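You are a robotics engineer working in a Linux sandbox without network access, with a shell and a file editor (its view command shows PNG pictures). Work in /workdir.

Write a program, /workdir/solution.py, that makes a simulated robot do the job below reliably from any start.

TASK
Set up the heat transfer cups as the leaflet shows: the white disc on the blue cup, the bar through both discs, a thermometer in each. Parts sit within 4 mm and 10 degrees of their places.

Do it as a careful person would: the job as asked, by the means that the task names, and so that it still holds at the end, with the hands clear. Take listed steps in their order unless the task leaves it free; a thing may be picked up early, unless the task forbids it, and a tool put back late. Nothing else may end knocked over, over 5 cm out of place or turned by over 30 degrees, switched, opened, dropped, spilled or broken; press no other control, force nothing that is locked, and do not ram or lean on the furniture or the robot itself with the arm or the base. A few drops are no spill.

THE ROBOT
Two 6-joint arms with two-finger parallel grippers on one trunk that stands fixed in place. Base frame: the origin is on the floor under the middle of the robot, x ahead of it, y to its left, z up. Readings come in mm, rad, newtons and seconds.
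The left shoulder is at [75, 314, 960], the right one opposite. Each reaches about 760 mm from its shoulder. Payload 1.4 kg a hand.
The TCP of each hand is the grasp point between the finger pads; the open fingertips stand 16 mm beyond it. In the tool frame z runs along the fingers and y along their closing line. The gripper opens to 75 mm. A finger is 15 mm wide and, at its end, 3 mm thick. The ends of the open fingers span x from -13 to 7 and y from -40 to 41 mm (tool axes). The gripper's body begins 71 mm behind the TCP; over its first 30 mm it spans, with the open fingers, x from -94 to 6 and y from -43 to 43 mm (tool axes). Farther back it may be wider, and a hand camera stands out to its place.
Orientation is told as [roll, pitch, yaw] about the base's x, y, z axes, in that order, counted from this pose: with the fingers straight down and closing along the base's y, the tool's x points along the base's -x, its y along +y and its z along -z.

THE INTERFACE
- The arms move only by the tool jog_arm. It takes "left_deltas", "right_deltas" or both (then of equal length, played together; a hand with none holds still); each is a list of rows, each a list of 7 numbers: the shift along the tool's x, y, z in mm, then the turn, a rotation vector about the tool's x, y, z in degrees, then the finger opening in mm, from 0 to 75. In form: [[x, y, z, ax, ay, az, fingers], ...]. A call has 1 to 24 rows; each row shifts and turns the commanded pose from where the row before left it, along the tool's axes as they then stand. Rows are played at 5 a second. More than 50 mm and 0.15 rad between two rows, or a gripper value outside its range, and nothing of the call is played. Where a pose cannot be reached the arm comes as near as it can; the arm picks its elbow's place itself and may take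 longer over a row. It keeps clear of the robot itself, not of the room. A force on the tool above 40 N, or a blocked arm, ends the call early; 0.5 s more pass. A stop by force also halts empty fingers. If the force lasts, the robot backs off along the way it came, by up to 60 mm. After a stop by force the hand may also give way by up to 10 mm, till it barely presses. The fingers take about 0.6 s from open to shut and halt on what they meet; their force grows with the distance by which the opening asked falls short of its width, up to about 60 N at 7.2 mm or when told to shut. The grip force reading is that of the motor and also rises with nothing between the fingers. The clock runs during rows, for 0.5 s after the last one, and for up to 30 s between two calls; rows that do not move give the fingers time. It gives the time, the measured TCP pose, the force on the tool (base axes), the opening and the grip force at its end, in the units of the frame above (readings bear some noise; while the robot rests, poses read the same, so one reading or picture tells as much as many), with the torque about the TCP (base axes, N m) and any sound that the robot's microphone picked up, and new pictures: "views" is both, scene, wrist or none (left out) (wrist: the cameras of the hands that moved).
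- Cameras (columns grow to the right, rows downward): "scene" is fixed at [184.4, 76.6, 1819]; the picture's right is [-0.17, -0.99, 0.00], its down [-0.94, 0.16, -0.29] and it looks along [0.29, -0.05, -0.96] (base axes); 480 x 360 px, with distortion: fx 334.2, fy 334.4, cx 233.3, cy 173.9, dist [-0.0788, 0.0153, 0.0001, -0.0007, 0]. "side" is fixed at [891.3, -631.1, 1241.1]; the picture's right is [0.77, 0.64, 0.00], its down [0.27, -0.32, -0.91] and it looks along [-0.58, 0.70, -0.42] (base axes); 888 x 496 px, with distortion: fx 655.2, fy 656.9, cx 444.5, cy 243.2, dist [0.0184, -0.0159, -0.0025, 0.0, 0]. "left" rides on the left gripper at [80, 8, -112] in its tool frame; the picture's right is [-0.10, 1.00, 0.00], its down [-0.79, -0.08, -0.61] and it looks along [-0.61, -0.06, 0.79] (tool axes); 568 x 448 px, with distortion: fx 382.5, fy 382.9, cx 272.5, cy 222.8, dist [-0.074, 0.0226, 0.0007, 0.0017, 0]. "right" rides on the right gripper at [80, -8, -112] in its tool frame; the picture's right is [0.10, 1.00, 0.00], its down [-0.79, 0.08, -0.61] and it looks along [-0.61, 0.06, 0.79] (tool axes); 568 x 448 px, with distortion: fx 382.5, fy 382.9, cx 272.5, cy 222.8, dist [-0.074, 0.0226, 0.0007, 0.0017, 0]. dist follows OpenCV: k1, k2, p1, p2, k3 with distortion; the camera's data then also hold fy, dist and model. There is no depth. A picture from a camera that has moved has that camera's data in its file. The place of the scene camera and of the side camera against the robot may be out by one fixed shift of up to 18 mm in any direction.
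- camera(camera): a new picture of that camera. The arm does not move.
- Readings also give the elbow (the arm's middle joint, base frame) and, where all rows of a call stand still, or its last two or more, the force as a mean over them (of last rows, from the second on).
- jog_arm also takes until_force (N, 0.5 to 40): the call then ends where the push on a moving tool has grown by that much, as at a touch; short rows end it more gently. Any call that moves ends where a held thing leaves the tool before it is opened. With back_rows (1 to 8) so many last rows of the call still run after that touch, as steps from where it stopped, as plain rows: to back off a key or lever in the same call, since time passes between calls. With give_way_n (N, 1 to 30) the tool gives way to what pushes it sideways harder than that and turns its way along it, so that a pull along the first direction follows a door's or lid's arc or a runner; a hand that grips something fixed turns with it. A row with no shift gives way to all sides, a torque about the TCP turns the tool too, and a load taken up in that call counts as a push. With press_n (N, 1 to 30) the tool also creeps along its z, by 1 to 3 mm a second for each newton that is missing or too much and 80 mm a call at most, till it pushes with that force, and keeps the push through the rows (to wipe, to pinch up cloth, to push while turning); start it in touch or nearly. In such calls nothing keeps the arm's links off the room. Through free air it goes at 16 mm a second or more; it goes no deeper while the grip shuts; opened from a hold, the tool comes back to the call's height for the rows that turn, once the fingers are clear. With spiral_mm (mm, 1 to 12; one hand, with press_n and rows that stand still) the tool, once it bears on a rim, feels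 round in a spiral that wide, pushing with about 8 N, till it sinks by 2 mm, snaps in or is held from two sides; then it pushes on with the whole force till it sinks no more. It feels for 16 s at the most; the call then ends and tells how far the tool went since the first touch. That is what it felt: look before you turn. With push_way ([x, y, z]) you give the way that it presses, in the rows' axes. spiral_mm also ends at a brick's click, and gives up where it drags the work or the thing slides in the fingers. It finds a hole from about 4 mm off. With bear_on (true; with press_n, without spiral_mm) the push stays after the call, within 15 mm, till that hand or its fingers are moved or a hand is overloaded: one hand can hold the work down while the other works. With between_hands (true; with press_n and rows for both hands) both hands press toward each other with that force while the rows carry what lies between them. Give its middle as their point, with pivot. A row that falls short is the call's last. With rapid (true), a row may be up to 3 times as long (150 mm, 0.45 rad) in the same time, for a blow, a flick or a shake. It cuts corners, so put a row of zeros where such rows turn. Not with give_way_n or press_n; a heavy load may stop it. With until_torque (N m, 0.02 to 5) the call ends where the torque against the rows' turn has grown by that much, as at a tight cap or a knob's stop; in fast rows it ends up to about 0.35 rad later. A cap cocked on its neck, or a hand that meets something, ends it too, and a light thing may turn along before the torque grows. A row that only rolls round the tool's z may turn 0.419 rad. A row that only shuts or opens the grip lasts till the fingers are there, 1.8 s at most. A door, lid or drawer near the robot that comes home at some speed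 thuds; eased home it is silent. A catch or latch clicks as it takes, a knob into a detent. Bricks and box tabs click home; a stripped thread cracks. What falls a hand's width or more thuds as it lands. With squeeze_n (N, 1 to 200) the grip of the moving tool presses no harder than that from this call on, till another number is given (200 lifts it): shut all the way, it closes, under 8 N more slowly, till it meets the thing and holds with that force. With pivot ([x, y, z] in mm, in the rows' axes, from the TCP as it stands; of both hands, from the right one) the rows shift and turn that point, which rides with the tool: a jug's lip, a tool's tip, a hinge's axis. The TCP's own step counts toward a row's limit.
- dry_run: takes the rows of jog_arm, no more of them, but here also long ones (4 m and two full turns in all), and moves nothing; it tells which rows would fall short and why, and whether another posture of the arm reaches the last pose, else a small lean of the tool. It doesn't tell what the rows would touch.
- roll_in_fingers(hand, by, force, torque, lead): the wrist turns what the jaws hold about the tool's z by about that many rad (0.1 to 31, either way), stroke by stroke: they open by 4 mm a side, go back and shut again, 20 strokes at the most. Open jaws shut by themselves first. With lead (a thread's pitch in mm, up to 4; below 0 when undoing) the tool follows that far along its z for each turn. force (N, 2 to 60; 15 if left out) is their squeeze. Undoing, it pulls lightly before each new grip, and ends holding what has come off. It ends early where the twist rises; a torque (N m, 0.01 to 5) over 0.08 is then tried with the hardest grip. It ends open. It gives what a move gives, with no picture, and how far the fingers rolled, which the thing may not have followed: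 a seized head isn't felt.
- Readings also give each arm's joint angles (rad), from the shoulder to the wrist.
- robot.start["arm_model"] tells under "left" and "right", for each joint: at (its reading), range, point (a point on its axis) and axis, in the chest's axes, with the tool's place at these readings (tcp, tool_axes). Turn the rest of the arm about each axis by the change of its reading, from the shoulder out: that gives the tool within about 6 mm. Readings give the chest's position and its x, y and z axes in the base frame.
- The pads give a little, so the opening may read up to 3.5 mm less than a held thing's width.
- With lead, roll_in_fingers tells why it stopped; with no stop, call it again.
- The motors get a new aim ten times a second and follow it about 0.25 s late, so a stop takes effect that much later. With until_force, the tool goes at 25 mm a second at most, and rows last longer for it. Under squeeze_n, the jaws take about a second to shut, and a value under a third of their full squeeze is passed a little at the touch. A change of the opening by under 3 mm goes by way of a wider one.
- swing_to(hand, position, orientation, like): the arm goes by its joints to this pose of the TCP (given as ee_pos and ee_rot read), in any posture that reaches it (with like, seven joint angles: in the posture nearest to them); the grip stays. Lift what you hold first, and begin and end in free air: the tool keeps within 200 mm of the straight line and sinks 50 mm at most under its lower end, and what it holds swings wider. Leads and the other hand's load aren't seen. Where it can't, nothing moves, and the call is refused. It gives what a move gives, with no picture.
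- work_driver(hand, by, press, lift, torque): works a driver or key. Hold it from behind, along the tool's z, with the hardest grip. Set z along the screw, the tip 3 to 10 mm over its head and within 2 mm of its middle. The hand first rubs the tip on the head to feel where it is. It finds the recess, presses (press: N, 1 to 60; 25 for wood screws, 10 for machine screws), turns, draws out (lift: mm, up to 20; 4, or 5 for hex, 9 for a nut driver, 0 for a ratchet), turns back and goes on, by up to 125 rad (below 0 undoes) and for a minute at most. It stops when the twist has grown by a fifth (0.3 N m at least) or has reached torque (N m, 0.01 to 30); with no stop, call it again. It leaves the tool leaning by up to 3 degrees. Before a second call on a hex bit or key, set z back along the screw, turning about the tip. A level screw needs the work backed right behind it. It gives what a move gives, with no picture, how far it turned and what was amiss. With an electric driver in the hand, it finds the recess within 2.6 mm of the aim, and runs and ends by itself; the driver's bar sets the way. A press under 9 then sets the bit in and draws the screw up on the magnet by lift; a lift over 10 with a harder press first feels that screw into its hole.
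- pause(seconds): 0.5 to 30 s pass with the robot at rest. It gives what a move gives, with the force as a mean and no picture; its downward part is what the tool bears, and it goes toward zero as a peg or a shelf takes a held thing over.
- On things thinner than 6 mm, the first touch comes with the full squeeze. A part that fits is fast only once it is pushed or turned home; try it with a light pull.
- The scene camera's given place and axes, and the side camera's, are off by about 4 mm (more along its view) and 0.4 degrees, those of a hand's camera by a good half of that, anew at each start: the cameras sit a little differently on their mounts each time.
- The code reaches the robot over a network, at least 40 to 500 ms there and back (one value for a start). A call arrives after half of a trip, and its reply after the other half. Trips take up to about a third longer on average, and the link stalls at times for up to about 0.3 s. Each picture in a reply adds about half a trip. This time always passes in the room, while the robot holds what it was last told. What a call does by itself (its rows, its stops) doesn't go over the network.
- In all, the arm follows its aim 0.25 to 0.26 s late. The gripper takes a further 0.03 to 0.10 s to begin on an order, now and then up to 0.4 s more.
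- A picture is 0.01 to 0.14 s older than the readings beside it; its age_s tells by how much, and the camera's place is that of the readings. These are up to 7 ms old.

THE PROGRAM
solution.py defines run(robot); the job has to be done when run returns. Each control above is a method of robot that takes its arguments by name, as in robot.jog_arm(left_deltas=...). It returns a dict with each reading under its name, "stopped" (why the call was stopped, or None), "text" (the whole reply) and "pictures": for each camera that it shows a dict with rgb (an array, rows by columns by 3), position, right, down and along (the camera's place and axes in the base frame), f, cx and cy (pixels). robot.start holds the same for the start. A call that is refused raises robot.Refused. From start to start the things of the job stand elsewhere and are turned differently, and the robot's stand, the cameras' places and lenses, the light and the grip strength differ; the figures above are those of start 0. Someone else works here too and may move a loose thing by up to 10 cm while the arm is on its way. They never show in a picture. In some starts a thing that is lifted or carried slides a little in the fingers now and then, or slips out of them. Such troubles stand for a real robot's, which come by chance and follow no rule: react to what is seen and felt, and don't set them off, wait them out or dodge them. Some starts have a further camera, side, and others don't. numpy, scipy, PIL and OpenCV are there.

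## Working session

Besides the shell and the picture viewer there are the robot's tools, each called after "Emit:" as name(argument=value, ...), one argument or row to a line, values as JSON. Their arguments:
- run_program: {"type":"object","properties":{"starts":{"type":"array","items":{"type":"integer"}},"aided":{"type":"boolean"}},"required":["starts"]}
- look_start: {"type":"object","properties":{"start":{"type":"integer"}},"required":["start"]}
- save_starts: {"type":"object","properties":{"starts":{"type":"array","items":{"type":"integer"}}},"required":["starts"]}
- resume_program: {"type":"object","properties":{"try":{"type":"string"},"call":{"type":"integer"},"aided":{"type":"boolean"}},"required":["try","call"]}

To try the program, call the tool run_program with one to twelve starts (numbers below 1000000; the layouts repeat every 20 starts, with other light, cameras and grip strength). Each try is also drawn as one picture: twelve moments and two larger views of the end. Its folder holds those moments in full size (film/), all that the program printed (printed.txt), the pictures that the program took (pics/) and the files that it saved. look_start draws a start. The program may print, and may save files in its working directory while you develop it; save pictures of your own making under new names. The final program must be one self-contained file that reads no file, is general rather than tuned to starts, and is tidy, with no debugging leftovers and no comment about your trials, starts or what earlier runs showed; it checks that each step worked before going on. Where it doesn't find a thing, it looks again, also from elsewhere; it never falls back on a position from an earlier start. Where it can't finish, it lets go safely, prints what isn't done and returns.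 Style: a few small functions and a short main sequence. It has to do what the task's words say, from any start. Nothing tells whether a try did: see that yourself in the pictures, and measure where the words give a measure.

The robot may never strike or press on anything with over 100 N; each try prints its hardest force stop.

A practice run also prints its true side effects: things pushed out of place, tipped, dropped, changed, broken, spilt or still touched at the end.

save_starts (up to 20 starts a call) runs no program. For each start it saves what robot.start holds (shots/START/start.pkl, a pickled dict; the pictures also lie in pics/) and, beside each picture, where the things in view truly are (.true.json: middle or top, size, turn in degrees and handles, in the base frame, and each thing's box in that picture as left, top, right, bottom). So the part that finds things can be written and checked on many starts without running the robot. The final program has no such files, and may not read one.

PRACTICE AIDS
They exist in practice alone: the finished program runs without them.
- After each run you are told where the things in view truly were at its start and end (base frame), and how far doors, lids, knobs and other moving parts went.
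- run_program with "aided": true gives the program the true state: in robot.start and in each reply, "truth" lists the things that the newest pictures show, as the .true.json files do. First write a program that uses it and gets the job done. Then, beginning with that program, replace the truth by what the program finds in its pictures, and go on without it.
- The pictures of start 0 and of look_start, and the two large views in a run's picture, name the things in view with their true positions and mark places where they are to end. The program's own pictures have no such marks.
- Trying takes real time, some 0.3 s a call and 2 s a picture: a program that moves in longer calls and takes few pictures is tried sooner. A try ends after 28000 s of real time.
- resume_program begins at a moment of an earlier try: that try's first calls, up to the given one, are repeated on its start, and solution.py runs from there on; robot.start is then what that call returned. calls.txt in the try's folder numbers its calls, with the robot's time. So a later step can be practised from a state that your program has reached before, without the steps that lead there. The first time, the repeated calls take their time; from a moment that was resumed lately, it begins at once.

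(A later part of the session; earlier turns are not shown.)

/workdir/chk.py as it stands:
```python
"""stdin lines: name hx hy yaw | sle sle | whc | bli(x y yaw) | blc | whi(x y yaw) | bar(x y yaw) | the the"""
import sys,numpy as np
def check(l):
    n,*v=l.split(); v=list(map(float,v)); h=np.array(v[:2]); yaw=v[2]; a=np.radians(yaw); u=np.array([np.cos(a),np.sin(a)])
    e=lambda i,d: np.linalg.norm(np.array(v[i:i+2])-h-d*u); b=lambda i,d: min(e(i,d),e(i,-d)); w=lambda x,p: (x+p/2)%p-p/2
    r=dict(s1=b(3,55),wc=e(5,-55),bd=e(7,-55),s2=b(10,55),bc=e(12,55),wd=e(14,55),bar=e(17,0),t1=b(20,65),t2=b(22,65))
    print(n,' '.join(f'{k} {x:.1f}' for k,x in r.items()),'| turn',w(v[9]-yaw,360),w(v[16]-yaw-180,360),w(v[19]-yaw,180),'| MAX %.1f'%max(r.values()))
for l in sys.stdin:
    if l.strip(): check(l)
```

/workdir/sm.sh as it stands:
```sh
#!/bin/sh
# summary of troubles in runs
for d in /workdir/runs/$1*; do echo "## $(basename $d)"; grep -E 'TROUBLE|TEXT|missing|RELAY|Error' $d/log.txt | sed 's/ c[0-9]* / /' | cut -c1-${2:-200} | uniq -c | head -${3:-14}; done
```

Emit:
run_program(
  starts=[60,61,62,63,64,65,66,67,68,69,70,71],
)

```text
start 60: the program ran to its end; ended at 1139 s after 462 calls; force stops 0; side effects: none; picture: runs/016_start60/film.png
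truly, at the start (base frame, mm): weighted cup holder middle [501.0, 102.0, 752.0], turned -46.0 degrees; small sleeve middle [351.0, 14.0, 770.0], turned -15.0 degrees; small white cup middle [586.0, 284.0, 777.0], turned 159.0 degrees; small black disc middle [508.0, 376.0, 749.0], turned -45.0 degrees; small sleeve middle [418.0, 307.0, 770.0], turned -140.0 degrees; small blue cup middle [625.0, -106.0, 777.0], turned -58.0 degrees; small white disc middle [462.0, -34.0, 749.0], turned -31.0 degrees; small wrapped bar middle [680.0, -5.0, 812.0], turned -37.0 degrees; short thermometer middle [739.0, -136.0, 848.0], turned -61.0 degrees; short thermometer middle [794.0, -103.0, 848.0], turned -61.0 degrees; stopwatch middle [22.0, 550.0, 748.0], turned -60.0 degrees
truly, at the end (base frame, mm): weighted cup holder middle [501.0, 102.0, 752.0], turned -46.0 degrees; small sleeve middle [538.0, 62.0, 780.0], turned -46.0 degrees; small white cup middle [463.0, 142.0, 793.0], turned 139.0 degrees; small black disc middle [463.0, 141.0, 833.0], turned -46.0 degrees; small sleeve middle [463.0, 142.0, 780.0], turned -168.0 degrees; small blue cup middle [538.0, 62.0, 793.0], turned -41.0 degrees; small white disc middle [538.0, 62.0, 833.0], turned 134.0 degrees; small wrapped bar middle [500.0, 102.0, 824.0], turned -47.0 degrees; short thermometer middle [545.0, 53.0, 860.0], turned -37.0 degrees; short thermometer middle [455.0, 149.0, 860.0], turned -27.0 degrees; stopwatch middle [22.0, 550.0, 748.0], turned -60.0 degrees
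done
real 1250 cpu 124

start 61: the program ran to its end; ended at 1430 s after 568 calls; force stops 0; side effects: none; picture: runs/016_start61/film.png
truly, at the start (base frame, mm): weighted cup holder middle [501.0, 122.0, 752.0], turned -40.0 degrees; small sleeve middle [311.0, 111.0, 770.0], turned -179.0 degrees; small white cup middle [392.0, 301.0, 777.0], turned -88.0 degrees; small black disc middle [233.0, 233.0, 749.0], turned 115.0 degrees; small sleeve middle [390.0, 471.0, 770.0], turned -122.0 degrees; small blue cup middle [394.0, -79.0, 777.0], turned 102.0 degrees; small white disc middle [742.0, -260.0, 749.0], turned 29.0 degrees; small wrapped bar middle [697.0, 39.0, 812.0], turned -45.0 degrees; short thermometer middle [646.0, -100.0, 848.0], turned -75.0 degrees; short thermometer middle [707.0, -81.0, 848.0], turned -75.0 degrees
truly, at the end (base frame, mm): weighted cup holder middle [501.0, 122.0, 752.0], turned -40.0 degrees; small sleeve middle [543.0, 85.0, 780.0], turned 96.0 degrees; small white cup middle [458.0, 157.0, 793.0], turned -104.0 degrees; small black disc middle [458.0, 157.0, 833.0], turned -38.0 degrees; small sleeve middle [459.0, 157.0, 780.0], turned -78.0 degrees; small blue cup middle [543.0, 85.0, 793.0], turned 71.0 degrees; small white disc middle [543.0, 86.0, 833.0], turned 141.0 degrees; small wrapped bar middle [500.0, 122.0, 824.0], turned -39.0 degrees; short thermometer middle [549.0, 80.0, 860.0], turned -36.0 degrees; short thermometer middle [451.0, 162.0, 860.0], turned -46.0 degrees; stopwatch middle [22.0, 550.0, 748.0], turned -60.0 degrees; loupe middle [-56.0, 467.0, 751.0], turned -25.0 degrees
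done
real 1595 cpu 160

start 62: the program ran to its end; ended at 1361 s after 564 calls; force stops 0; side effects: none; picture: runs/016_start62/film.png
truly, at the start (base frame, mm): weighted cup holder middle [537.0, 86.0, 752.0], turned 33.0 degrees; small sleeve middle [319.0, 239.0, 770.0], turned -89.0 degrees; small white cup middle [474.0, 272.0, 777.0], turned -155.0 degrees; small black disc middle [565.0, 308.0, 749.0], turned 145.0 degrees; small sleeve middle [388.0, 465.0, 770.0], turned -148.0 degrees; small blue cup middle [596.0, -362.0, 777.0], turned -160.0 degrees; small white disc middle [447.0, -345.0, 749.0], turned 89.0 degrees; small wrapped bar middle [564.0, -111.0, 812.0], turned -110.0 degrees; short thermometer middle [473.0, -250.0, 848.0], turned -100.0 degrees; short thermometer middle [537.0, -258.0, 848.0], turned -100.0 degrees; green and blue rung middle [295.0, -540.0, 753.0], turned -176.0 degrees; green and blue rung middle [295.0, -615.0, 753.0], turned -4.0 degrees; thumb nut middle [435.0, -540.0, 749.0], turned -90.0 degrees; red and yellow rung middle [450.0, -615.0, 753.0], turned 3.0 degrees; red and yellow rung middle [295.0, -690.0, 753.0], turned 6.0 degrees; drilled block middle [504.0, -252.0, 762.0], turned -100.0 degrees
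truly, at the end (base frame, mm): weighted cup holder middle [537.0, 86.0, 752.0], turned 33.0 degrees; small sleeve middle [489.0, 55.0, 780.0], turned -12.0 degrees; small white cup middle [489.0, 55.0, 793.0], turned 175.0 degrees; small black disc middle [488.0, 55.0, 833.0], turned 33.0 degrees; small sleeve middle [582.0, 115.0, 780.0], turned -170.0 degrees; small blue cup middle [581.0, 115.0, 793.0], turned -110.0 degrees; small white disc middle [581.0, 115.0, 833.0], turned -147.0 degrees; small wrapped bar middle [534.0, 84.0, 824.0], turned -147.0 degrees; short thermometer middle [589.0, 121.0, 860.0], turned -65.0 degrees; short thermometer middle [480.0, 50.0, 860.0], turned -62.0 degrees; green and blue rung middle [295.0, -615.0, 753.0], turned -4.0 degrees; green and blue rung middle [295.0, -540.0, 753.0], turned -176.0 degrees; red and yellow rung middle [295.0, -690.0, 753.0], turned 6.0 degrees; loupe middle [340.0, 720.0, 751.0], turned -70.0 degrees; thumb nut middle [435.0, -540.0, 749.0], turned -90.0 degrees; red and yellow rung middle [450.0, -615.0, 753.0], turned 3.0 degrees
done
real 1498 cpu 155

start 63: the program ran to its end; ended at 1058 s after 444 calls; force stops 0; side effects: none; picture: runs/016_start63/film.png
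truly, at the start (base frame, mm): weighted cup holder middle [428.0, -7.0, 752.0], turned 145.0 degrees; small sleeve middle [430.0, 213.0, 770.0], turned -70.0 degrees; small white cup middle [529.0, 163.0, 777.0], turned 91.0 degrees; small black disc middle [617.0, -14.0, 749.0], turned 68.0 degrees; small sleeve middle [505.0, 326.0, 770.0], turned 34.0 degrees; small blue cup middle [437.0, -170.0, 777.0], turned 67.0 degrees; small white disc middle [663.0, -373.0, 749.0], turned -152.0 degrees; small wrapped bar middle [537.0, -223.0, 812.0], turned -102.0 degrees; short thermometer middle [399.0, -377.0, 848.0], turned -74.0 degrees; short thermometer middle [459.0, -357.0, 848.0], turned -74.0 degrees; green and blue rung middle [295.0, -640.0, 753.0], turned -176.0 degrees; loupe middle [340.0, 620.0, 751.0], turned -70.0 degrees; drilled block middle [427.0, -366.0, 762.0], turned -74.0 degrees; green and blue rung middle [295.0, -715.0, 753.0], turned -4.0 degrees; thumb nut middle [435.0, -640.0, 749.0], turned -90.0 degrees; stopwatch middle [454.0, 624.0, 748.0], turned -105.0 degrees
truly, at the end (base frame, mm): weighted cup holder middle [428.0, -7.0, 752.0], turned 145.0 degrees; small sleeve middle [472.0, -38.0, 780.0], turned -107.0 degrees; small white cup middle [472.0, -38.0, 793.0], turned 51.0 degrees; small black disc middle [472.0, -38.0, 833.0], turned 149.0 degrees; small sleeve middle [381.0, 23.0, 780.0], turned -12.0 degrees; small blue cup middle [381.0, 23.0, 793.0], turned 110.0 degrees; small white disc middle [381.0, 23.0, 833.0], turned -35.0 degrees; small wrapped bar middle [426.0, -8.0, 824.0], turned -35.0 degrees; short thermometer middle [479.0, -44.0, 860.0], turned -40.0 degrees; short thermometer middle [372.0, 29.0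, 860.0], turned -24.0 degrees; green and blue rung middle [295.0, -640.0, 753.0], turned -176.0 degrees; loupe middle [340.0, 620.0, 751.0], turned -70.0 degrees; green and blue rung middle [295.0, -715.0, 753.0], turned -4.0 degrees; red and yellow rung middle [295.0, -790.0, 753.0], turned 6.0 degrees; stopwatch middle [454.0, 624.0, 748.0], turned -105.0 degrees; thumb nut middle [435.0, -640.0, 749.0], turned -90.0 degrees
done
real 1227 cpu 117

start 64: the program ran to its end; ended at 1068 s after 427 calls; force stops 0; side effects: none; picture: runs/016_start64/film.png
truly, at the start (base frame, mm): weighted cup holder middle [372.0, 24.0, 752.0], turned -147.0 degrees; small sleeve middle [572.0, 45.0, 770.0], turned 31.0 degrees; small white cup middle [242.0, 213.0, 777.0], turned -57.0 degrees; small black disc middle [478.0, 212.0, 749.0], turned -2.0 degrees; small sleeve middle [486.0, 326.0, 770.0], turned -92.0 degrees; small blue cup middle [424.0, -163.0, 777.0], turned -55.0 degrees; small white disc middle [319.0, -247.0, 749.0], turned -112.0 degrees; small wrapped bar middle [564.0, -244.0, 812.0], turned -72.0 degrees; short thermometer middle [539.0, -374.0, 848.0], turned -81.0 degrees; short thermometer middle [602.0, -361.0, 848.0], turned -81.0 degrees; loupe middle [290.0, 620.0, 751.0], turned -70.0 degrees; green and blue rung middle [245.0, -640.0, 753.0], turned -176.0 degrees; stopwatch middle [404.0, 624.0, 748.0], turned -105.0 degrees; thumb nut middle [385.0, -640.0, 749.0], turned -90.0 degrees; green and blue rung middle [245.0, -715.0, 753.0], turned -4.0 degrees; red and yellow rung middle [400.0, -715.0, 753.0], turned 3.0 degrees
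truly, at the end (base frame, mm): weighted cup holder middle [372.0, 24.0, 752.0], turned -147.0 degrees; small sleeve middle [326.0, -7.0, 780.0], turned 27.0 degrees; small white cup middle [418.0, 52.0, 793.0], turned -119.0 degrees; small black disc middle [417.0, 52.0, 833.0], turned -146.0 degrees; small sleeve middle [418.0, 53.0, 780.0], turned -126.0 degrees; small blue cup middle [325.0, -8.0, 793.0], turned -11.0 degrees; small white disc middle [326.0, -8.0, 833.0], turned 32.0 degrees; small wrapped bar middle [372.0, 21.0, 824.0], turned 33.0 degrees; short thermometer middle [425.0, 57.0, 860.0], turned -31.0 degrees; short thermometer middle [317.0, -15.0, 860.0], turned -25.0 degrees; green and blue rung middle [245.0, -640.0, 753.0], turned -176.0 degrees; loupe middle [290.0, 620.0, 751.0], turned -70.0 degrees; green and blue rung middle [245.0, -715.0, 753.0], turned -4.0 degrees; red and yellow rung middle [245.0, -790.0, 753.0], turned 6.0 degrees; thumb nut middle [385.0, -640.0, 749.0], turned -90.0 degrees; stopwatch middle [404.0, 624.0, 748.0], turned -105.0 degrees
done
real 1278 cpu 123

start 65: the program ran to its end; ended at 1233 s after 528 calls; force stops 0; side effects: none; picture: runs/016_start65/film.png
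truly, at the start (base frame, mm): weighted cup holder middle [457.0, 64.0, 752.0], turned 80.0 degrees; small sleeve middle [596.0, 270.0, 770.0], turned 124.0 degrees; small white cup middle [433.0, 389.0, 777.0], turned 119.0 degrees; small black disc middle [491.0, 293.0, 749.0], turned 68.0 degrees; small sleeve middle [532.0, 400.0, 770.0], turned 160.0 degrees; small blue cup middle [591.0, 119.0, 777.0], turned -134.0 degrees; small white disc middle [511.0, -182.0, 749.0], turned -6.0 degrees; small wrapped bar middle [634.0, -153.0, 812.0], turned -81.0 degrees; short thermometer middle [430.0, -280.0, 848.0], turned -85.0 degrees; short thermometer middle [494.0, -272.0, 848.0], turned -85.0 degrees; green and blue rung middle [345.0, -590.0, 753.0], turned -176.0 degrees; drilled block middle [461.0, -275.0, 762.0], turned -85.0 degrees; loupe middle [390.0, 670.0, 751.0], turned -70.0 degrees; green and blue rung middle [345.0, -665.0, 753.0], turned -4.0 degrees; thumb nut middle [485.0, -590.0, 749.0], turned -90.0 degrees; red and yellow rung middle [345.0, -740.0, 753.0], turned 6.0 degrees
truly, at the end (base frame, mm): weighted cup holder middle [457.0, 64.0, 752.0], turned 80.0 degrees; small sleeve middle [447.0, 9.0, 780.0], turned 74.0 degrees; small white cup middle [447.0, 9.0, 793.0], turned 80.0 degrees; small black disc middle [447.0, 8.0, 833.0], turned 79.0 degrees; small sleeve middle [467.0, 118.0, 780.0], turned 139.0 degrees; small blue cup middle [466.0, 118.0, 793.0], turned -133.0 degrees; small white disc middle [466.0, 117.0, 833.0], turned -100.0 degrees; small wrapped bar middle [457.0, 62.0, 824.0], turned -99.0 degrees; short thermometer middle [468.0, 127.0, 860.0], turned -64.0 degrees; short thermometer middle [444.0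, -2.0, 860.0], turned -41.0 degrees; green and blue rung middle [345.0, -590.0, 753.0], turned -176.0 degrees; green and blue rung middle [345.0, -665.0, 753.0], turned -4.0 degrees; loupe middle [390.0, 670.0, 751.0], turned -70.0 degrees; red and yellow rung middle [345.0, -740.0, 753.0], turned 6.0 degrees
done
real 1411 cpu 152

start 66: the program ran to its end; ended at 1240 s after 490 calls; force stops 0; side effects: none; picture: runs/016_start66/film.png
truly, at the start (base frame, mm): weighted cup holder middle [339.0, 27.0, 752.0], turned -15.0 degrees; small sleeve middle [568.0, 88.0, 770.0], turned 152.0 degrees; small white cup middle [482.0, 300.0, 777.0], turned 23.0 degrees; small black disc middle [360.0, 180.0, 749.0], turned 156.0 degrees; small sleeve middle [463.0, 387.0, 770.0], turned 161.0 degrees; small blue cup middle [605.0, -249.0, 777.0], turned -98.0 degrees; small white disc middle [397.0, -137.0, 749.0], turned -68.0 degrees; small wrapped bar middle [542.0, -117.0, 812.0], turned -119.0 degrees; short thermometer middle [447.0, -268.0, 848.0], turned -94.0 degrees; short thermometer middle [511.0, -270.0, 848.0], turned -94.0 degrees; green and blue rung middle [245.0, -540.0, 753.0], turned -176.0 degrees; thumb nut middle [385.0, -540.0, 749.0], turned -90.0 degrees; green and blue rung middle [245.0, -615.0, 753.0], turned -4.0 degrees; red and yellow rung middle [400.0, -615.0, 753.0], turned 3.0 degrees; drilled block middle [478.0, -268.0, 762.0], turned -94.0 degrees; red and yellow rung middle [245.0, -690.0, 753.0], turned 6.0 degrees
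truly, at the end (base frame, mm): weighted cup holder middle [339.0, 27.0, 752.0], turned -15.0 degrees; small sleeve middle [391.0, 12.0, 780.0], turned 137.0 degrees; small white cup middle [284.0, 42.0, 793.0], turned -28.0 degrees; small black disc middle [284.0, 42.0, 833.0], turned -14.0 degrees; small sleeve middle [285.0, 42.0, 780.0], turned 27.0 degrees; small blue cup middle [390.0, 12.0, 793.0], turned -81.0 degrees; small white disc middle [390.0, 12.0, 833.0], turned 163.0 degrees; small wrapped bar middle [337.0, 27.0, 824.0], turned 164.0 degrees; short thermometer middle [399.0, 8.0, 860.0], turned -50.0 degrees; short thermometer middle [275.0, 45.0, 860.0], turned -87.0 degrees; green and blue rung middle [245.0, -615.0, 753.0], turned -4.0 degrees; green and blue rung middle [245.0, -540.0, 753.0], turned -176.0 degrees; red and yellow rung middle [245.0, -690.0, 753.0], turned 6.0 degrees; loupe middle [290.0, 720.0, 751.0], turned -70.0 degrees; thumb nut middle [385.0, -540.0, 749.0], turned -90.0 degrees; red and yellow rung middle [400.0, -615.0, 753.0], turned 3.0 degrees
done
real 1276 cpu 130

start 67: the program ran to its end; ended at 2973 s after 997 calls; force stops 0; side effects: none; picture: runs/016_start67/film.png
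truly, at the start (base frame, mm): weighted cup holder middle [456.0, -38.0, 752.0], turned 152.0 degrees; small sleeve middle [587.0, 114.0, 770.0], turned 14.0 degrees; small white cup middle [552.0, 240.0, 777.0], turned 51.0 degrees; small black disc middle [398.0, 121.0, 749.0], turned -5.0 degrees; small sleeve middle [397.0, 297.0, 770.0], turned -120.0 degrees; small blue cup middle [363.0, -344.0, 777.0], turned 161.0 degrees; small white disc middle [733.0, -327.0, 749.0], turned -106.0 degrees; small wrapped bar middle [599.0, -229.0, 812.0], turned -80.0 degrees; short thermometer middle [503.0, -350.0, 848.0], turned -93.0 degrees; short thermometer middle [567.0, -351.0, 848.0], turned -93.0 degrees; green and blue rung middle [295.0, -640.0, 753.0], turned -176.0 degrees; loupe middle [340.0, 620.0, 751.0], turned -70.0 degrees; green and blue rung middle [295.0, -715.0, 753.0], turned -4.0 degrees; thumb nut middle [435.0, -640.0, 749.0], turned -90.0 degrees; stopwatch middle [454.0, 624.0, 748.0], turned -105.0 degrees; drilled block middle [534.0, -349.0, 762.0], turned -93.0 degrees
truly, at the end (base frame, mm): weighted cup holder middle [456.0, -38.0, 752.0], turned 152.0 degrees; small sleeve middle [530.0, -81.0, 797.0], turned 12.0 degrees; small white cup middle [531.0, -97.0, 794.0], turned -42.0 degrees; small black disc middle [537.0, -154.0, 770.0], turned 172.0 degrees; small sleeve middle [408.0, -16.0, 786.0], turned -176.0 degrees; small blue cup middle [409.0, -29.0, 789.0], turned -176.0 degrees; small white disc middle [433.0, -101.0, 770.0], turned -8.0 degrees; small wrapped bar middle [484.0, -137.0, 768.0], turned -8.0 degrees; short thermometer middle [400.0, -314.0, 767.0], turned -107.0 degrees; short thermometer middle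 [567.0, -351.0, 848.0], turned -93.0 degrees; drilled block middle [534.0, -349.0, 762.0], turned -93.0 degrees; bar stand middle [597.0, -230.0, 755.0], turned -79.0 degrees; green and blue rung middle [295.0, -640.0, 753.0], turned -176.0 degrees; green and blue rung middle [295.0, -715.0, 753.0], turned -4.0 degrees; red and yellow rung middle [295.0, -790.0, 753.0], turned 6.0 degrees; thumb nut middle [435.0, -640.0, 749.0], turned -90.0 degrees
FAILED Trouble('the thermometer could not be fitted')
real 3049 cpu 302

start 68: the program ran to its end; ended at 1748 s after 653 calls; force stops 0; side effects: none; picture: runs/016_start68/film.png
truly, at the start (base frame, mm): weighted cup holder middle [485.0, 343.0, 752.0], turned -90.0 degrees; small sleeve middle [231.0, 246.0, 770.0], turned 114.0 degrees; small white cup middle [498.0, 77.0, 777.0], turned -46.0 degrees; small black disc middle [308.0, 123.0, 749.0], turned 178.0 degrees; small sleeve middle [369.0, 309.0, 770.0], turned -18.0 degrees; small blue cup middle [574.0, -129.0, 777.0], turned -88.0 degrees; small white disc middle [590.0, -395.0, 749.0], turned -130.0 degrees; small wrapped bar middle [483.0, -76.0, 812.0], turned -75.0 degrees; short thermometer middle [554.0, -297.0, 848.0], turned -74.0 degrees; short thermometer middle [615.0, -276.0, 848.0], turned -74.0 degrees; green and blue rung middle [245.0, -590.0, 753.0], turned -176.0 degrees; thumb nut middle [385.0, -590.0, 749.0], turned -90.0 degrees; green and blue rung middle [245.0, -665.0, 753.0], turned -4.0 degrees; red and yellow rung middle [400.0, -665.0, 753.0], turned 3.0 degrees; bar stand middle [483.0, -76.0, 755.0], turned -75.0 degrees; drilled block middle [583.0, -285.0, 762.0], turned -74.0 degrees
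truly, at the end (base frame, mm): weighted cup holder middle [485.0, 343.0, 752.0], turned -90.0 degrees; small sleeve middle [486.0, 288.0, 780.0], turned 65.0 degrees; small white cup middle [483.0, 398.0, 793.0], turned -30.0 degrees; small black disc middle [483.0, 397.0, 833.0], turned -89.0 degrees; small sleeve middle [483.0, 398.0, 780.0], turned -42.0 degrees; small blue cup middle [487.0, 287.0, 793.0], turned -69.0 degrees; small white disc middle [487.0, 287.0, 833.0], turned 94.0 degrees; small wrapped bar middle [485.0, 342.0, 824.0], turned -88.0 degrees; short thermometer middle [483.0, 407.0, 860.0], turned -61.0 degrees; short thermometer middle [486.0, 276.0, 860.0], turned -21.0 degrees; green and blue rung middle [245.0, -590.0, 753.0], turned -176.0 degrees; green and blue rung middle [245.0, -665.0, 753.0], turned -4.0 degrees; loupe middle [290.0, 670.0, 751.0], turned -70.0 degrees; red and yellow rung middle [245.0, -740.0, 753.0], turned 6.0 degrees; thumb nut middle [385.0, -590.0, 749.0], turned -90.0 degrees; stopwatch middle [404.0, 674.0, 748.0], turned -105.0 degrees
done
real 1983 cpu 204

start 69: the program ran to its end; ended at 1116 s after 489 calls; force stops 0; side effects: none; picture: runs/016_start69/film.png
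truly, at the start (base frame, mm): weighted cup holder middle [463.0, 60.0, 752.0], turned 137.0 degrees; small sleeve middle [661.0, 233.0, 770.0], turned 178.0 degrees; small white cup middle [484.0, 367.0, 777.0], turned 111.0 degrees; small black disc middle [638.0, 340.0, 749.0], turned -127.0 degrees; small sleeve middle [502.0, 232.0, 770.0], turned -36.0 degrees; small blue cup middle [681.0, 82.0, 777.0], turned -1.0 degrees; small white disc middle [507.0, -111.0, 749.0], turned -117.0 degrees; small wrapped bar middle [640.0, -49.0, 812.0], turned -73.0 degrees; short thermometer middle [493.0, -300.0, 848.0], turned -68.0 degrees; short thermometer middle [552.0, -273.0, 848.0], turned -68.0 degrees; green and blue rung middle [395.0, -540.0, 753.0], turned -176.0 degrees; green and blue rung middle [395.0, -615.0, 753.0], turned -4.0 degrees; red and yellow rung middle [395.0, -690.0, 753.0], turned 6.0 degrees; thumb nut middle [535.0, -540.0, 749.0], turned -90.0 degrees; drilled block middle [521.0, -285.0, 762.0], turned -68.0 degrees; red and yellow rung middle [550.0, -615.0, 753.0], turned 3.0 degrees
truly, at the end (base frame, mm): weighted cup holder middle [463.0, 60.0, 752.0], turned 137.0 degrees; small sleeve middle [502.0, 23.0, 780.0], turned 153.0 degrees; small white cup middle [503.0, 23.0, 793.0], turned 83.0 degrees; small black disc middle [503.0, 24.0, 833.0], turned 137.0 degrees; small sleeve middle [421.0, 97.0, 780.0], turned -65.0 degrees; small blue cup middle [421.0, 98.0, 793.0], turned -22.0 degrees; small white disc middle [421.0, 98.0, 833.0], turned -43.0 degrees; small wrapped bar middle [462.0, 61.0, 824.0], turned -41.0 degrees; short thermometer middle [509.0, 18.0, 860.0], turned -37.0 degrees; short thermometer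 middle [415.0, 105.0, 860.0], turned -21.0 degrees; green and blue rung middle [395.0, -615.0, 753.0], turned -4.0 degrees; green and blue rung middle [395.0, -540.0, 753.0], turned -176.0 degrees; red and yellow rung middle [395.0, -690.0, 753.0], turned 6.0 degrees; loupe middle [440.0, 720.0, 751.0], turned -70.0 degrees
done
real 1326 cpu 138

start 70: the program ran to its end; ended at 1388 s after 526 calls; force stops 0; side effects: none; picture: runs/016_start70/film.png
truly, at the start (base frame, mm): weighted cup holder middle [484.0, 12.0, 752.0], turned -24.0 degrees; small sleeve middle [346.0, -143.0, 770.0], turned -14.0 degrees; small white cup middle [547.0, 183.0, 777.0], turned 7.0 degrees; small black disc middle [725.0, 191.0, 749.0], turned -113.0 degrees; small sleeve middle [418.0, 242.0, 770.0], turned 76.0 degrees; small blue cup middle [534.0, -554.0, 777.0], turned 7.0 degrees; small white disc middle [391.0, -306.0, 749.0], turned -1.0 degrees; small wrapped bar middle [535.0, -168.0, 812.0], turned -105.0 degrees; short thermometer middle [540.0, -399.0, 848.0], turned -100.0 degrees; short thermometer middle [603.0, -407.0, 848.0], turned -100.0 degrees; green and blue rung middle [295.0, -690.0, 753.0], turned -176.0 degrees; thumb nut middle [435.0, -690.0, 749.0], turned -90.0 degrees; green and blue rung middle [295.0, -765.0, 753.0], turned -4.0 degrees; drilled block middle [571.0, -401.0, 762.0], turned -100.0 degrees; red and yellow rung middle [450.0, -765.0, 753.0], turned 3.0 degrees; red and yellow rung middle [295.0, -840.0, 753.0], turned 6.0 degrees
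truly, at the end (base frame, mm): weighted cup holder middle [484.0, 12.0, 752.0], turned -24.0 degrees; small sleeve middle [533.0, -11.0, 780.0], turned -47.0 degrees; small white cup middle [433.0, 33.0, 793.0], turned -26.0 degrees; small black disc middle [433.0, 33.0, 833.0], turned -27.0 degrees; small sleeve middle [433.0, 33.0, 780.0], turned 43.0 degrees; small blue cup middle [533.0, -11.0, 793.0], turned 44.0 degrees; small white disc middle [533.0, -12.0, 833.0], turned 159.0 degrees; small wrapped bar middle [483.0, 10.0, 824.0], turned 156.0 degrees; short thermometer middle [542.0, -16.0, 860.0], turned -70.0 degrees; short thermometer middle [424.0, 38.0, 860.0], turned -43.0 degrees; green and blue rung middle [295.0, -690.0, 753.0], turned -176.0 degrees; loupe middle [340.0, 570.0, 751.0], turned -70.0 degrees; green and blue rung middle [295.0, -765.0, 753.0], turned -4.0 degrees; red and yellow rung middle [295.0, -840.0, 753.0], turned 6.0 degrees; thumb nut middle [435.0, -690.0, 749.0], turned -90.0 degrees
done
real 1482 cpu 150

start 71: the program ran to its end; ended at 1086 s after 460 calls; force stops 0; side effects: none; picture: runs/016_start71/film.png
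truly, at the start (base frame, mm): weighted cup holder middle [433.0, 61.0, 752.0], turned 90.0 degrees; small sleeve middle [442.0, 254.0, 770.0], turned 10.0 degrees; small white cup middle [575.0, 217.0, 777.0], turned -174.0 degrees; small black disc middle [575.0, 329.0, 749.0], turned 74.0 degrees; small sleeve middle [361.0, 483.0, 770.0], turned 32.0 degrees; small blue cup middle [351.0, -121.0, 777.0], turned 3.0 degrees; small white disc middle [381.0, -229.0, 749.0], turned -86.0 degrees; small wrapped bar middle [564.0, -112.0, 812.0], turned -79.0 degrees; short thermometer middle [498.0, -276.0, 848.0], turned -111.0 degrees; short thermometer middle [559.0, -297.0, 848.0], turned -111.0 degrees; green and blue rung middle [295.0, -540.0, 753.0], turned -176.0 degrees; green and blue rung middle [295.0, -615.0, 753.0], turned -4.0 degrees; thumb nut middle [435.0, -540.0, 749.0], turned -90.0 degrees; red and yellow rung middle [450.0, -615.0, 753.0], turned 3.0 degrees; loupe middle [340.0, 720.0, 751.0], turned -70.0 degrees; red and yellow rung middle [295.0, -690.0, 753.0], turned 6.0 degrees
truly, at the end (base frame, mm): weighted cup holder middle [433.0, 61.0, 752.0], turned 90.0 degrees; small sleeve middle [433.0, 6.0, 780.0], turned -25.0 degrees; small white cup middle [433.0, 6.0, 793.0], turned 154.0 degrees; small black disc middle [433.0, 5.0, 833.0], turned 93.0 degrees; small sleeve middle [432.0, 115.0, 780.0], turned 12.0 degrees; small blue cup middle [432.0, 115.0, 793.0], turned 32.0 degrees; small white disc middle [432.0, 115.0, 833.0], turned -90.0 degrees; small wrapped bar middle [433.0, 60.0, 824.0], turned -89.0 degrees; short thermometer middle [431.0, 125.0, 860.0], turned -59.0 degrees; short thermometer middle [434.0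, -6.0, 860.0], turned -69.0 degrees; green and blue rung middle [295.0, -615.0, 753.0], turned -4.0 degrees; green and blue rung middle [295.0, -540.0, 753.0], turned -176.0 degrees; red and yellow rung middle [295.0, -690.0, 753.0], turned 6.0 degrees; loupe middle [340.0, 720.0, 751.0], turned -70.0 degrees; thumb nut middle [435.0, -540.0, 749.0], turned -90.0 degrees; red and yellow rung middle [450.0, -615.0, 753.0], turned 3.0 degrees
done
real 1277 cpu 133
```

```bash
cd /workdir; python chk.py <<E
60 501 102 -46 538 62 463 142 463 141 -46 463 142 538 62 538 62 134 500 102 -47 545 53 455 149
61 501 122 -40 543 85 458 157 458 157 -38 459 157 543 85 543 86 141 500 122 -39 549 80 451 162
62 537 86 33 489 55 489 55 488 55 33 582 115 581 115 581 115 -147 534 84 -147 589 121 480 50
63 428 -7 145 472 -38 472 -38 472 -38 149 381 23 381 23 381 23 -35 426 -8 -35 479 -44 372 29
64 372 24 -147 326 -7 418 52 417 52 -146 418 53 325 -8 326 -8 32 372 21 33 425 57 317 -15
65 457 64 80 447 9 447 9 447 8 79 467 118 466 118 466 117 -100 457 62 -99 468 127 444 -2
66 339 27 -15 391 12 284 42 284 42 -14 285 42 390 12 390 12 163 337 27 164 399 8 275 45
68 485 343 -90 486 288 483 398 483 397 -89 483 398 487 287 487 287 94 485 342 -88 483 407 486 276
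70 484 12 -24 533 -11 433 33 433 33 -27 433 33 533 -11 533 -12 159 483 10 156 542 -16 424 38
E
./sm.sh 016 170 8
```

```text
60 s1 1.3 wc 0.5 bd 0.6 s2 0.5 bc 1.3 wd 1.3 bar 1.0 t1 2.5 t2 0.9 | turn 0.0 0.0 -1.0 | MAX 2.5
61 s1 1.7 wc 0.9 bd 0.9 s2 0.4 bc 1.7 wd 0.7 bar 1.0 t1 1.8 t2 1.8 | turn 2.0 1.0 1.0 | MAX 1.8
62 s1 2.1 wc 2.1 bd 3.1 s2 1.5 bc 2.3 wd 2.3 bar 3.6 t1 2.5 t2 2.6 | turn 0.0 0.0 0.0 | MAX 3.6
63 s1 1.2 wc 1.2 bd 1.2 s2 2.5 bc 2.5 wd 2.5 bar 2.2 t1 2.3 t2 3.0 | turn 4.0 0.0 0.0 | MAX 3.0
64 s1 1.1 wc 2.0 bd 2.3 s2 1.0 bc 2.2 wd 2.0 bar 3.0 t1 2.8 t2 3.6 | turn 1.0 -1.0 0.0 | MAX 3.6
65 s1 0.9 wc 0.9 bd 1.9 s2 0.5 bc 0.6 wd 1.3 bar 2.0 t1 1.1 t2 2.6 | turn -1.0 0.0 1.0 | MAX 2.6
66 s1 1.4 wc 2.0 bd 2.0 s2 1.2 bc 2.3 wd 2.3 bar 2.0 t1 3.5 t2 1.7 | turn 1.0 -2.0 -1.0 | MAX 3.5
68 s1 1.0 wc 2.0 bd 2.2 s2 2.0 bc 2.2 wd 2.2 bar 1.0 t1 2.2 t2 2.2 | turn 1.0 4.0 2.0 | MAX 2.2
70 s1 1.4 wc 1.6 bd 1.6 s2 1.6 bc 1.4 wd 2.1 bar 2.2 t1 2.1 t2 0.8 | turn -3.0 3.0 0.0 | MAX 2.2
## 016_start60
      1 PLAN white disc [455.8 -41.5 740.2] yaw -32 right pitch 16 cost 5.1 RELAY
      1 TROUBLE a place is out of the right arm's reach @ ['pick_up:1474', 'glide:1030']
## 016_start61
      1 TROUBLE the fingers missed the sleeve @ ['pick_up:1473', 'take_hold:1433']
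      1 TROUBLE the right arm stopped: out of reach @ ['deliver:1631', 'put_in:1588', 'travel:1073', 'follow:1019', 'play:1009']
## 016_start62
      1 PLAN white disc [ 445.4 -339.6  740. ] yaw 90 right pitch 16 cost 5.1 RELAY
## 016_start63
## 016_start64
## 016_start65
      1 PLAN white disc [ 517.4 -168.8  740.1] yaw -4 right pitch 12 cost 5.8 RELAY
## 016_start66
      1 TROUBLE the fingers missed the thermometer @ ['pick_up:1473', 'take_hold:1433']
## 016_start67
      1 TROUBLE the white cup or a neighbour is not where it was @ ['pick_up:1466']
      1 TROUBLE the thermometer and its place cannot be seen well @ ['deliver:1631', 'put_in:1592', 'line_up:1545']
      2   missing holder
      1 TROUBLE the thermometer and its place cannot be seen well @ ['deliver:1631', 'put_in:1592', 'line_up:1545']
     10 TROUBLE the holder is nowhere to be seen @ ['take_stock:1678', 'survey:1254']
      1 TROUBLE the thermometer and its place cannot be seen well @ ['set_aside:1645', 'deliver:1631', 'put_in:1592', 'line_up:1545']
## 016_start68
      1 PLAN blue cup [ 566.3 -125.1  739.9] yaw -0 right pitch 20 cost 5.2 RELAY
      1 PLAN white disc [ 583.5 -392.5  740. ] yaw -131 right pitch 20 cost 5.1 RELAY
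      1 PLAN thermometer [ 548.3 -289.1  748.1] yaw 0 right pitch 80 cost 10.4 RELAY
## 016_start69
## 016_start70
      1 PLAN black disc [729.9 185.5 740. ] yaw -114 left pitch 48 cost 7.7 RELAY
      1   missing black disc
      1 TROUBLE the black disc or a neighbour is not where it was @ ['pick_up:1466']
      1 TROUBLE the thermometer and its place cannot be seen well @ ['deliver:1631', 'put_in:1592', 'line_up:1545']
## 016_start71
```

View /workdir/runs/016_start67/film.png

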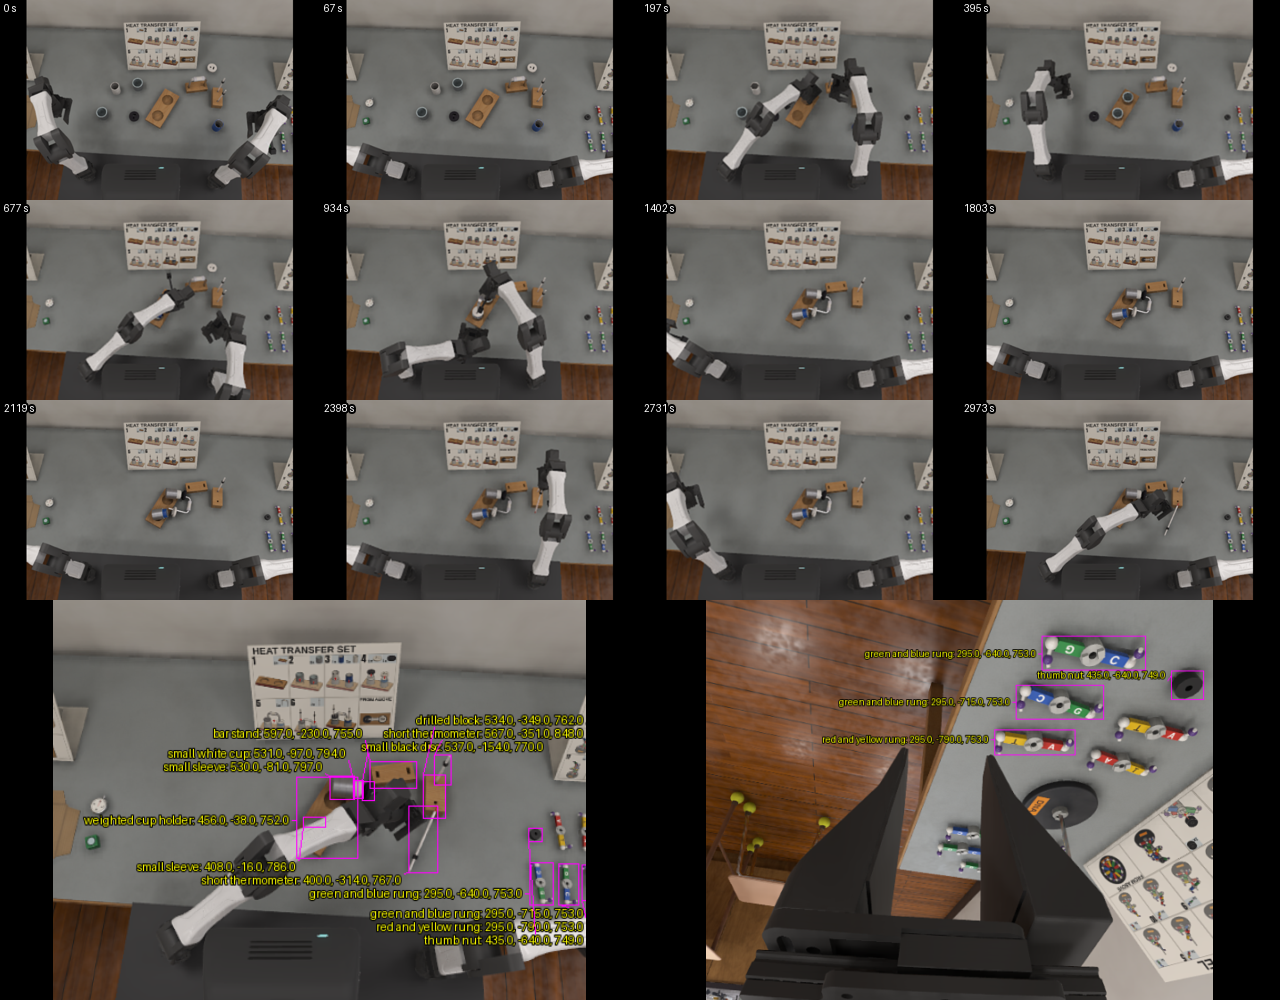

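```bash
cd /workdir && sed -n '/STEP 7/,/nowhere/p' runs/016_start67/log.txt | cut -c1-210 | head -60
```

```text
=== STEP 7 after call 417 t 968 real 1143
pic 94 c422 t987 right [0.81 s3] sta 0.93/113 | [0.77 s11] blo 0.91/127,the 0.74/106,the 0.82/96
PLAN thermometer [ 495.8 -343.9  748.2] yaw -0 right pitch 36 cost 0.5 direct
pic 95 c425 t997 right [0.64 s4] blo 0.93/35,the 0.69/111,the 0.60/75
  grip c429 opening 6.0 force 30.8 point [-3.  -1.3  2.6]
pic 96 c431 t1011 right [0.56 s0] the 0.75/42 | [0.53 s5] the 0.62/125
pic 97 c434 t1020 right [0.53 s14] the 0.66/107
pic 98 c438 t1027 right [0.60 s1] the 0.69/108
pic 99 c441 t1038 left [0.71 s13] hol 0.84/96,whi 0.85/118,bli 0.65/61,sle 0.63/76,sle 0.74/59,bar 0.71/89 | [0.61 s1] the 0.71/107
pic 100 c444 t1046 left [0.68 s19] hol 0.80/113,whi 0.70/145,bli 0.71/97,sle 0.71/97,sle 0.79/103,whc 0.53/26,bar 0.68/98 | NO[0.07 s0] blc 0.15/12 | [0.68 s2] the 0.79/102
pic 101 c447 t1059 left [0.69 s8] hol 0.81/135,whi 0.84/104,bli 0.65/58,sle 0.50/58,sle 0.83/83,whc 0.68/18,bar 0.54/79 | [0.52 s4] the 0.64/79
   trim [8.8 3.  1.8 5.3 2.5 3.8]
pic 102 c454 t1072 left [0.69 s5] hol 0.80/131,whi 0.85/104,bli 0.64/58,sle 0.56/58,sle 0.83/83,whc 0.64/18,bar 0.50/80 | [0.52 s1] the 0.61/85
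pic 103 c455 t1074 right [0.59 s2] the 0.68/111
pic 104 c458 t1083 left [0.72 s6] hol 0.82/87,whi 0.84/120,bli 0.67/60,sle 0.68/77,sle 0.71/41,bar 0.70/89 | [0.64 s3] the 0.75/108
   trim [3.1 2.5 1.4 1.2 2.4 4.4]
pic 105 c465 t1095 left [0.72 s2] hol 0.83/88,whi 0.84/119,bli 0.65/61,sle 0.66/77,sle 0.71/42,bar 0.70/88 | [0.63 s2] the 0.73/112
pic 106 c466 t1097 right [0.58 s4] the 0.68/107
pic 107 c469 t1105 left [0.70 s10] hol 0.81/126,whi 0.70/141,bli 0.69/95,sle 0.73/96,sle 0.79/100,whc 0.56/26,bar 0.67/95 | NO[0.10 s0] blc 0.24/12 | [0.68 s2] the 0.79/104
   trim [1.2]
  hover c469 xyz [ 1.9  0.2 89. ] rot [-1.4  0.5  3.2] sd 0.68 point [-2.6  0.1  0.6]
    lower 86.0 xyz [ 0.3 -0.5 82.4] rot [-1.4  1.3  3.3] F [-1.4 -0.1  0.4]
    lower 79.4 xyz [-1.1 -1.6 76.3] rot [-1.4  2.   3.2] F [-2.1 -1.2 -1.1]
    lower 64.3 xyz [ 5.7  2.7 69.3] rot [-0.3 -0.6  0.1] F [3.9 1.4 1.5]
    lower 61.3 xyz [10.2  4.7 60.7] rot [-0.2 -0.2 -0.1] F [-3.9 -2.6 -2.3]
  hover c474 xyz [ 9.5  4.4 61.4] rot [-0.3 -0.4 -0. ] sd 2.46 point [-2.6  0.1  0.6]
  hover c475 xyz [ 9.2  4.9 61.5] rot [-0.3 -0.3  0.1] sd 2.51 point [-2.6  0.1  0.6]
pic 108 c480 t1124 right [0.50 s1] the 0.58/105
pic 109 c482 t1129 left [0.57 s54] hol 0.78/188,whi 0.75/101,sle 0.62/76,sle 0.77/82,bar 0.41/91 | NO[0.08 s1] bli 0.10/72 | [0.56 s1] the 0.64/112
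pic 110 c484 t1136 left [0.66 s25] hol 0.83/110,whi 0.81/110,sle 0.70/76,sle 0.76/85,bar 0.51/91 | NO[0.10 s8] bli 0.18/55 | [0.54 s2] the 0.63/110
pic 111 c487 t1147 left [0.69 s15] hol 0.70/90,whi 0.93/133,sle 0.65/45,sle 0.88/89,bar 0.42/91 | NO[0.16 s7] bli 0.23/68 | [0.56 s6] the 0.68/89
pic 112 c490 t1160 left [0.64 s30] hol 0.80/123,whi 0.73/136,sle 0.65/96,sle 0.78/101,bar 0.58/94 | NO[0.12 s15] bli 0.20/93 | [0.71 s6] the 0.85/99
   trim [4.9 2.1 3.  1.7 2.3 3. ]
pic 113 c497 t1173 left [0.58 s39] hol 0.79/121,whi 0.58/134,sle 0.68/95,sle 0.77/99,bar 0.57/96 | NO[0.15 s21] bli 0.27/89 | [0.71 s4] the 0.83/106
pic 114 c498 t1176 right [0.57 s1] the 0.65/105
pic 115 c500 t1182 left [0.58 s47] hol 0.78/145,whi 0.64/113,sle 0.66/76,sle 0.77/86,bar 0.51/93 | NO[0.09 s7] bli 0.14/72 | [0.61 s16] the 0.77/112
   trim [1.5 0.9]
pic 116 c502 t1188 left [0.61 s34] hol 0.77/144,whi 0.64/113,sle 0.65/76,sle 0.78/86,bar 0.55/93 | NO[0.07 s1] bli 0.09/72 | [0.64 s5] the 0.75/112
pic 117 c503 t1190 right [0.55 s1] the 0.63/108
  slid thermometer 0.4 0.5 [ -1.7  -0.3 -14.1  -0.1   1.1   0.2]
pic 118 c506 t1199 left [0.69 s26] hol 0.69/99,whi 0.91/102,bli 0.52/44,sle 0.67/46,sle 0.85/74 | NO[0.08 s1] bar 0.10/70 | [0.50 s8] the 0.63/85
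TROUBLE c506 the thermometer and its place cannot be seen well @ ['deliver:1631', 'put_in:1592', 'line_up:1545']
  slid thermometer 0.4 0.57 [14.9  1.  12.3  0.4 -4.9 -0.6]
pic 119 c513 t1222 right [0.57 s6] the 0.68/116
pic 120 c517 t1228 right [0.62 s0] the 0.71/116
pic 121 c520 t1239 left NO[0.24 s25] hol 0.75/166,whi 0.06/111,bli 0.10/65,sle 0.04/72,sle 0.11/85,bar 0.22/91 | [0.69 s3] hol 0.76/170 | NO[0.05 s0] whi 0.06/113 | NO[0.06 s0] bli 0.08/71 | NO[0.02 s0] sle 0.0
  missing holder
pic 122 c523 t1249 left NO[0.09 s4] hol 0.08/89,whi 0.07/134,bli 0.09/67,sle 0.07/44,sle 0.06/88,whc 0.27/16,bar 0.20/90 | NO[0.10 s1] hol 0.12/95 | NO[0.12 s12] whi 0.19/129 | NO[0.21 s26] bli 0.40/51 | NO[0.1
pic 123 c526 t1264 left NO[0.15 s3] hol 0.61/119,whi 0.03/135,bli 0.04/95,sle 0.06/96,sle 0.06/101,bar 0.16/98 | [0.53 s1] hol 0.60/121 | NO[0.03 s0] whi 0.04/137 | NO[0.03 s0] bli 0.04/95 | NO[0.05 s1] sle 0.0
pic 124 c528 t1273 left NO[0.23 s11] hol 0.74/151,whi 0.05/111,bli 0.08/71,sle 0.03/74,sle 0.11/82,bar 0.10/89 | [0.70 s1] hol 0.77/148 | NO[0.05 s0] whi 0.06/112 | NO[0.04 s0] bli 0.05/73 | NO[0.03 s0] sle 0.0
   trim [11.9  3.   2.7  2.7  5.4  4.3]
pic 125 c535 t1287 left NO[0.23 s7] hol 0.75/149,whi 0.04/111,bli 0.06/70,sle 0.04/74,sle 0.11/82,bar 0.11/91 | [0.69 s0] hol 0.77/147 | NO[0.05 s0] whi 0.06/112 | NO[0.04 s0] bli 0.05/72 | NO[0.03 s0] sle 0.03
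pic 126 c536 t1290 right [0.57 s6] the 0.67/116
  missing holder
pic 127 c539 t1299 left NO[0.11 s4] hol 0.12/90,whi 0.07/136,bli 0.12/60,sle 0.04/44,sle 0.08/89,whc 0.21/17,bar 0.23/90 | NO[0.13 s2] hol 0.16/90 | NO[0.11 s11] whi 0.17/132 | NO[0.17 s11] bli 0.27/58 | NO[0.1
TROUBLE c539 the thermometer and its place cannot be seen well @ ['deliver:1631', 'put_in:1592', 'line_up:1545']
pic 128 c547 t1328 scene 
pic 129 c550 t1338 left 
pic 130 c550 t1338 left 
pic 131 c555 t1357 right [0.55 s0] sta 0.77/37 | [0.78 s4] blo 0.92/99,the 0.79/81 | [0.70 s4] the 0.81/117
```

```bash
cd /workdir && for s in 62 64 66; do echo "## $s"; sed -n '/STEP 6/,$p' runs/016_start$s/log.txt | grep -E 'hover|lower|PLACED|PLAN' | grep -E -B3 'PLACED' | cut -c1-120; done
```

```text
## 62
    lower 1.5 xyz [-0.3  1.2  1.2] rot [ 0.1 -0.1  0.1] F [-4.9  0.6 -0.9]
    lower 1.5 xyz [-0.3 -1.   1.7] rot [-0.  -0.1 -0.2] F [-4.5  0.7 -0.2]
    lower 1.5 xyz [0.7 0.5 1.4] rot [-0.  -0.   0.1] F [-3.7  0.3 -1.1]
PLACED bar xyz [ 0.2  0.7 -0. ] rot [ 0.6  0.2 -0.3] at [531.1  96.  759.6]
--
    lower 1.5 xyz [ 0.8 -1.7  2.3] rot [-0.2 -0.1 -0.2] F [-0.4 -0.1 -1.2]
    lower 1.5 xyz [1.8 0.7 3.2] rot [-0.2 -0.2  0.1] F [-0.8  1.2 -1.4]
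    lower 1.5 xyz [ 0.3 -0.   1.7] rot [-0.  -0.1  0. ] F [ 2.5 -0.8 -0.4]
PLACED thermometer xyz [-0.2 -0.   0.3] rot [-0.3  0.5  0.4] at [584.9 129.6 759.7]
--
    lower 1.5 xyz [-0.4  1.4  1.7] rot [-0.1 -0.1  0.1] F [-1.6 -1.3 -0.4]
    lower 1.5 xyz [-0.8 -1.4  1.1] rot [-0.   0.3 -0.1] F [-1.5 -1.1  0.1]
    lower 1.5 xyz [ 0.8 -0.2  0.9] rot [ 0. -0. -0.] F [-2.1  0.1  1.6]
PLACED thermometer xyz [ 0.1 -0.2  0.3] rot [-0.   0.4 -0.5] at [475.7  57.4 760.2]
## 64
    lower 1.5 xyz [-0.4  0.8  1.8] rot [-0.2 -0.1  0.1] F [-2.2 -1.6 -1.6]
    lower 1.5 xyz [ 1.5 -0.3  1.8] rot [-0.2 -0.2 -0.1] F [-2.8 -2.4 -0.6]
    lower 1.5 xyz [ 1.7 -0.3  1.9] rot [-0.2 -0.2 -0.1] F [-1.8 -1.7 -1.1]
PLACED bar xyz [ 0.5 -1.  -0.2] rot [-0.2  0.4  0.2] at [386.4  21.2 759.9]
--
    lower 9.4 xyz [0.3 0.1 9.4] rot [-0.1 -0.1 -0.2] F [ 0.3 -0.6  0.8]
    lower 1.4 xyz [ 0.8 -1.6  1.9] rot [-0.   0.1 -0.2] F [-0.1  0.1  0.8]
    lower 1.5 xyz [-0.6  0.7  1.9] rot [ 0.1 -0.   0.1] F [ 2.6  1.8 -0.3]
PLACED thermometer xyz [-0.4 -0.   0.1] rot [-0.2 -0.2  0.1] at [438.6  57.9 760.1]
--
    lower 21.7 xyz [-0.4 -0.9 21.5] rot [-0.   0.1  0.1] F [-0.8  0.6  0.6]
    lower 9.5 xyz [0.  0.1 9.2] rot [-0.   0.1 -0. ] F [-1.7 -0.2  0.8]
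    lower 1.2 xyz [ 0.  -0.   1.4] rot [ 0.2  0.1 -0. ] F [-0.4 -0.1  2.7]
PLACED thermometer xyz [-1.1 -1.8 -0.4] rot [ 0.   0.9 -0.5] at [329.7 -14.5 760.2]
## 66
    lower 1.5 xyz [ 1.8 -0.1  2.7] rot [-0.1 -0.3  0.2] F [-0.8  0.8 -0.4]
    lower 1.5 xyz [ 0.5 -1.7  2.8] rot [-0.1 -0.3 -0.1] F [-1.9  0.6 -0.2]
    lower 1.5 xyz [ 1.9 -0.   2.8] rot [-0.  -0.3  0.1] F [-1.9  0.5 -0.3]
PLACED bar xyz [ 0.4 -0.1 -0.2] rot [0.1 0.4 0.8] at [331.5  39.3 759.6]
--
    lower 8.7 xyz [0.7 0.1 9. ] rot [-0.2 -0.3  0.2] F [0.  0.6 1.4]
    lower 1.5 xyz [0.6 1.5 4.4] rot [ 0.1 -0.4 -0.2] F [-0.7  1.1  0.9]
    lower 0.0 xyz [-0.   0.5  1.7] rot [ 0.1 -0.3  0. ] F [1.  0.7 1.6]
PLACED thermometer xyz [0.4 0.4 0.3] rot [ 0.2 -0.8 -0.4] at [393.1  22.8 759.9]
--
    lower 19.4 xyz [-0.4 -0.5 20.1] rot [ 0.   0.  -0.1] F [-0.7  0.4  1. ]
    lower 7.4 xyz [ 0.1 -0.1  6.9] rot [-0.1  0.1 -0. ] F [-0.7 -0.6  1.2]
    lower 1.0 xyz [0.8 0.1 2.2] rot [ 0.1 -0.1 -0.1] F [0.2 0.8 1. ]
PLACED thermometer xyz [-0.3 -0.2  0.5] rot [ 0.1  0.3 -0.3] at [268.   53.3 760. ]
```

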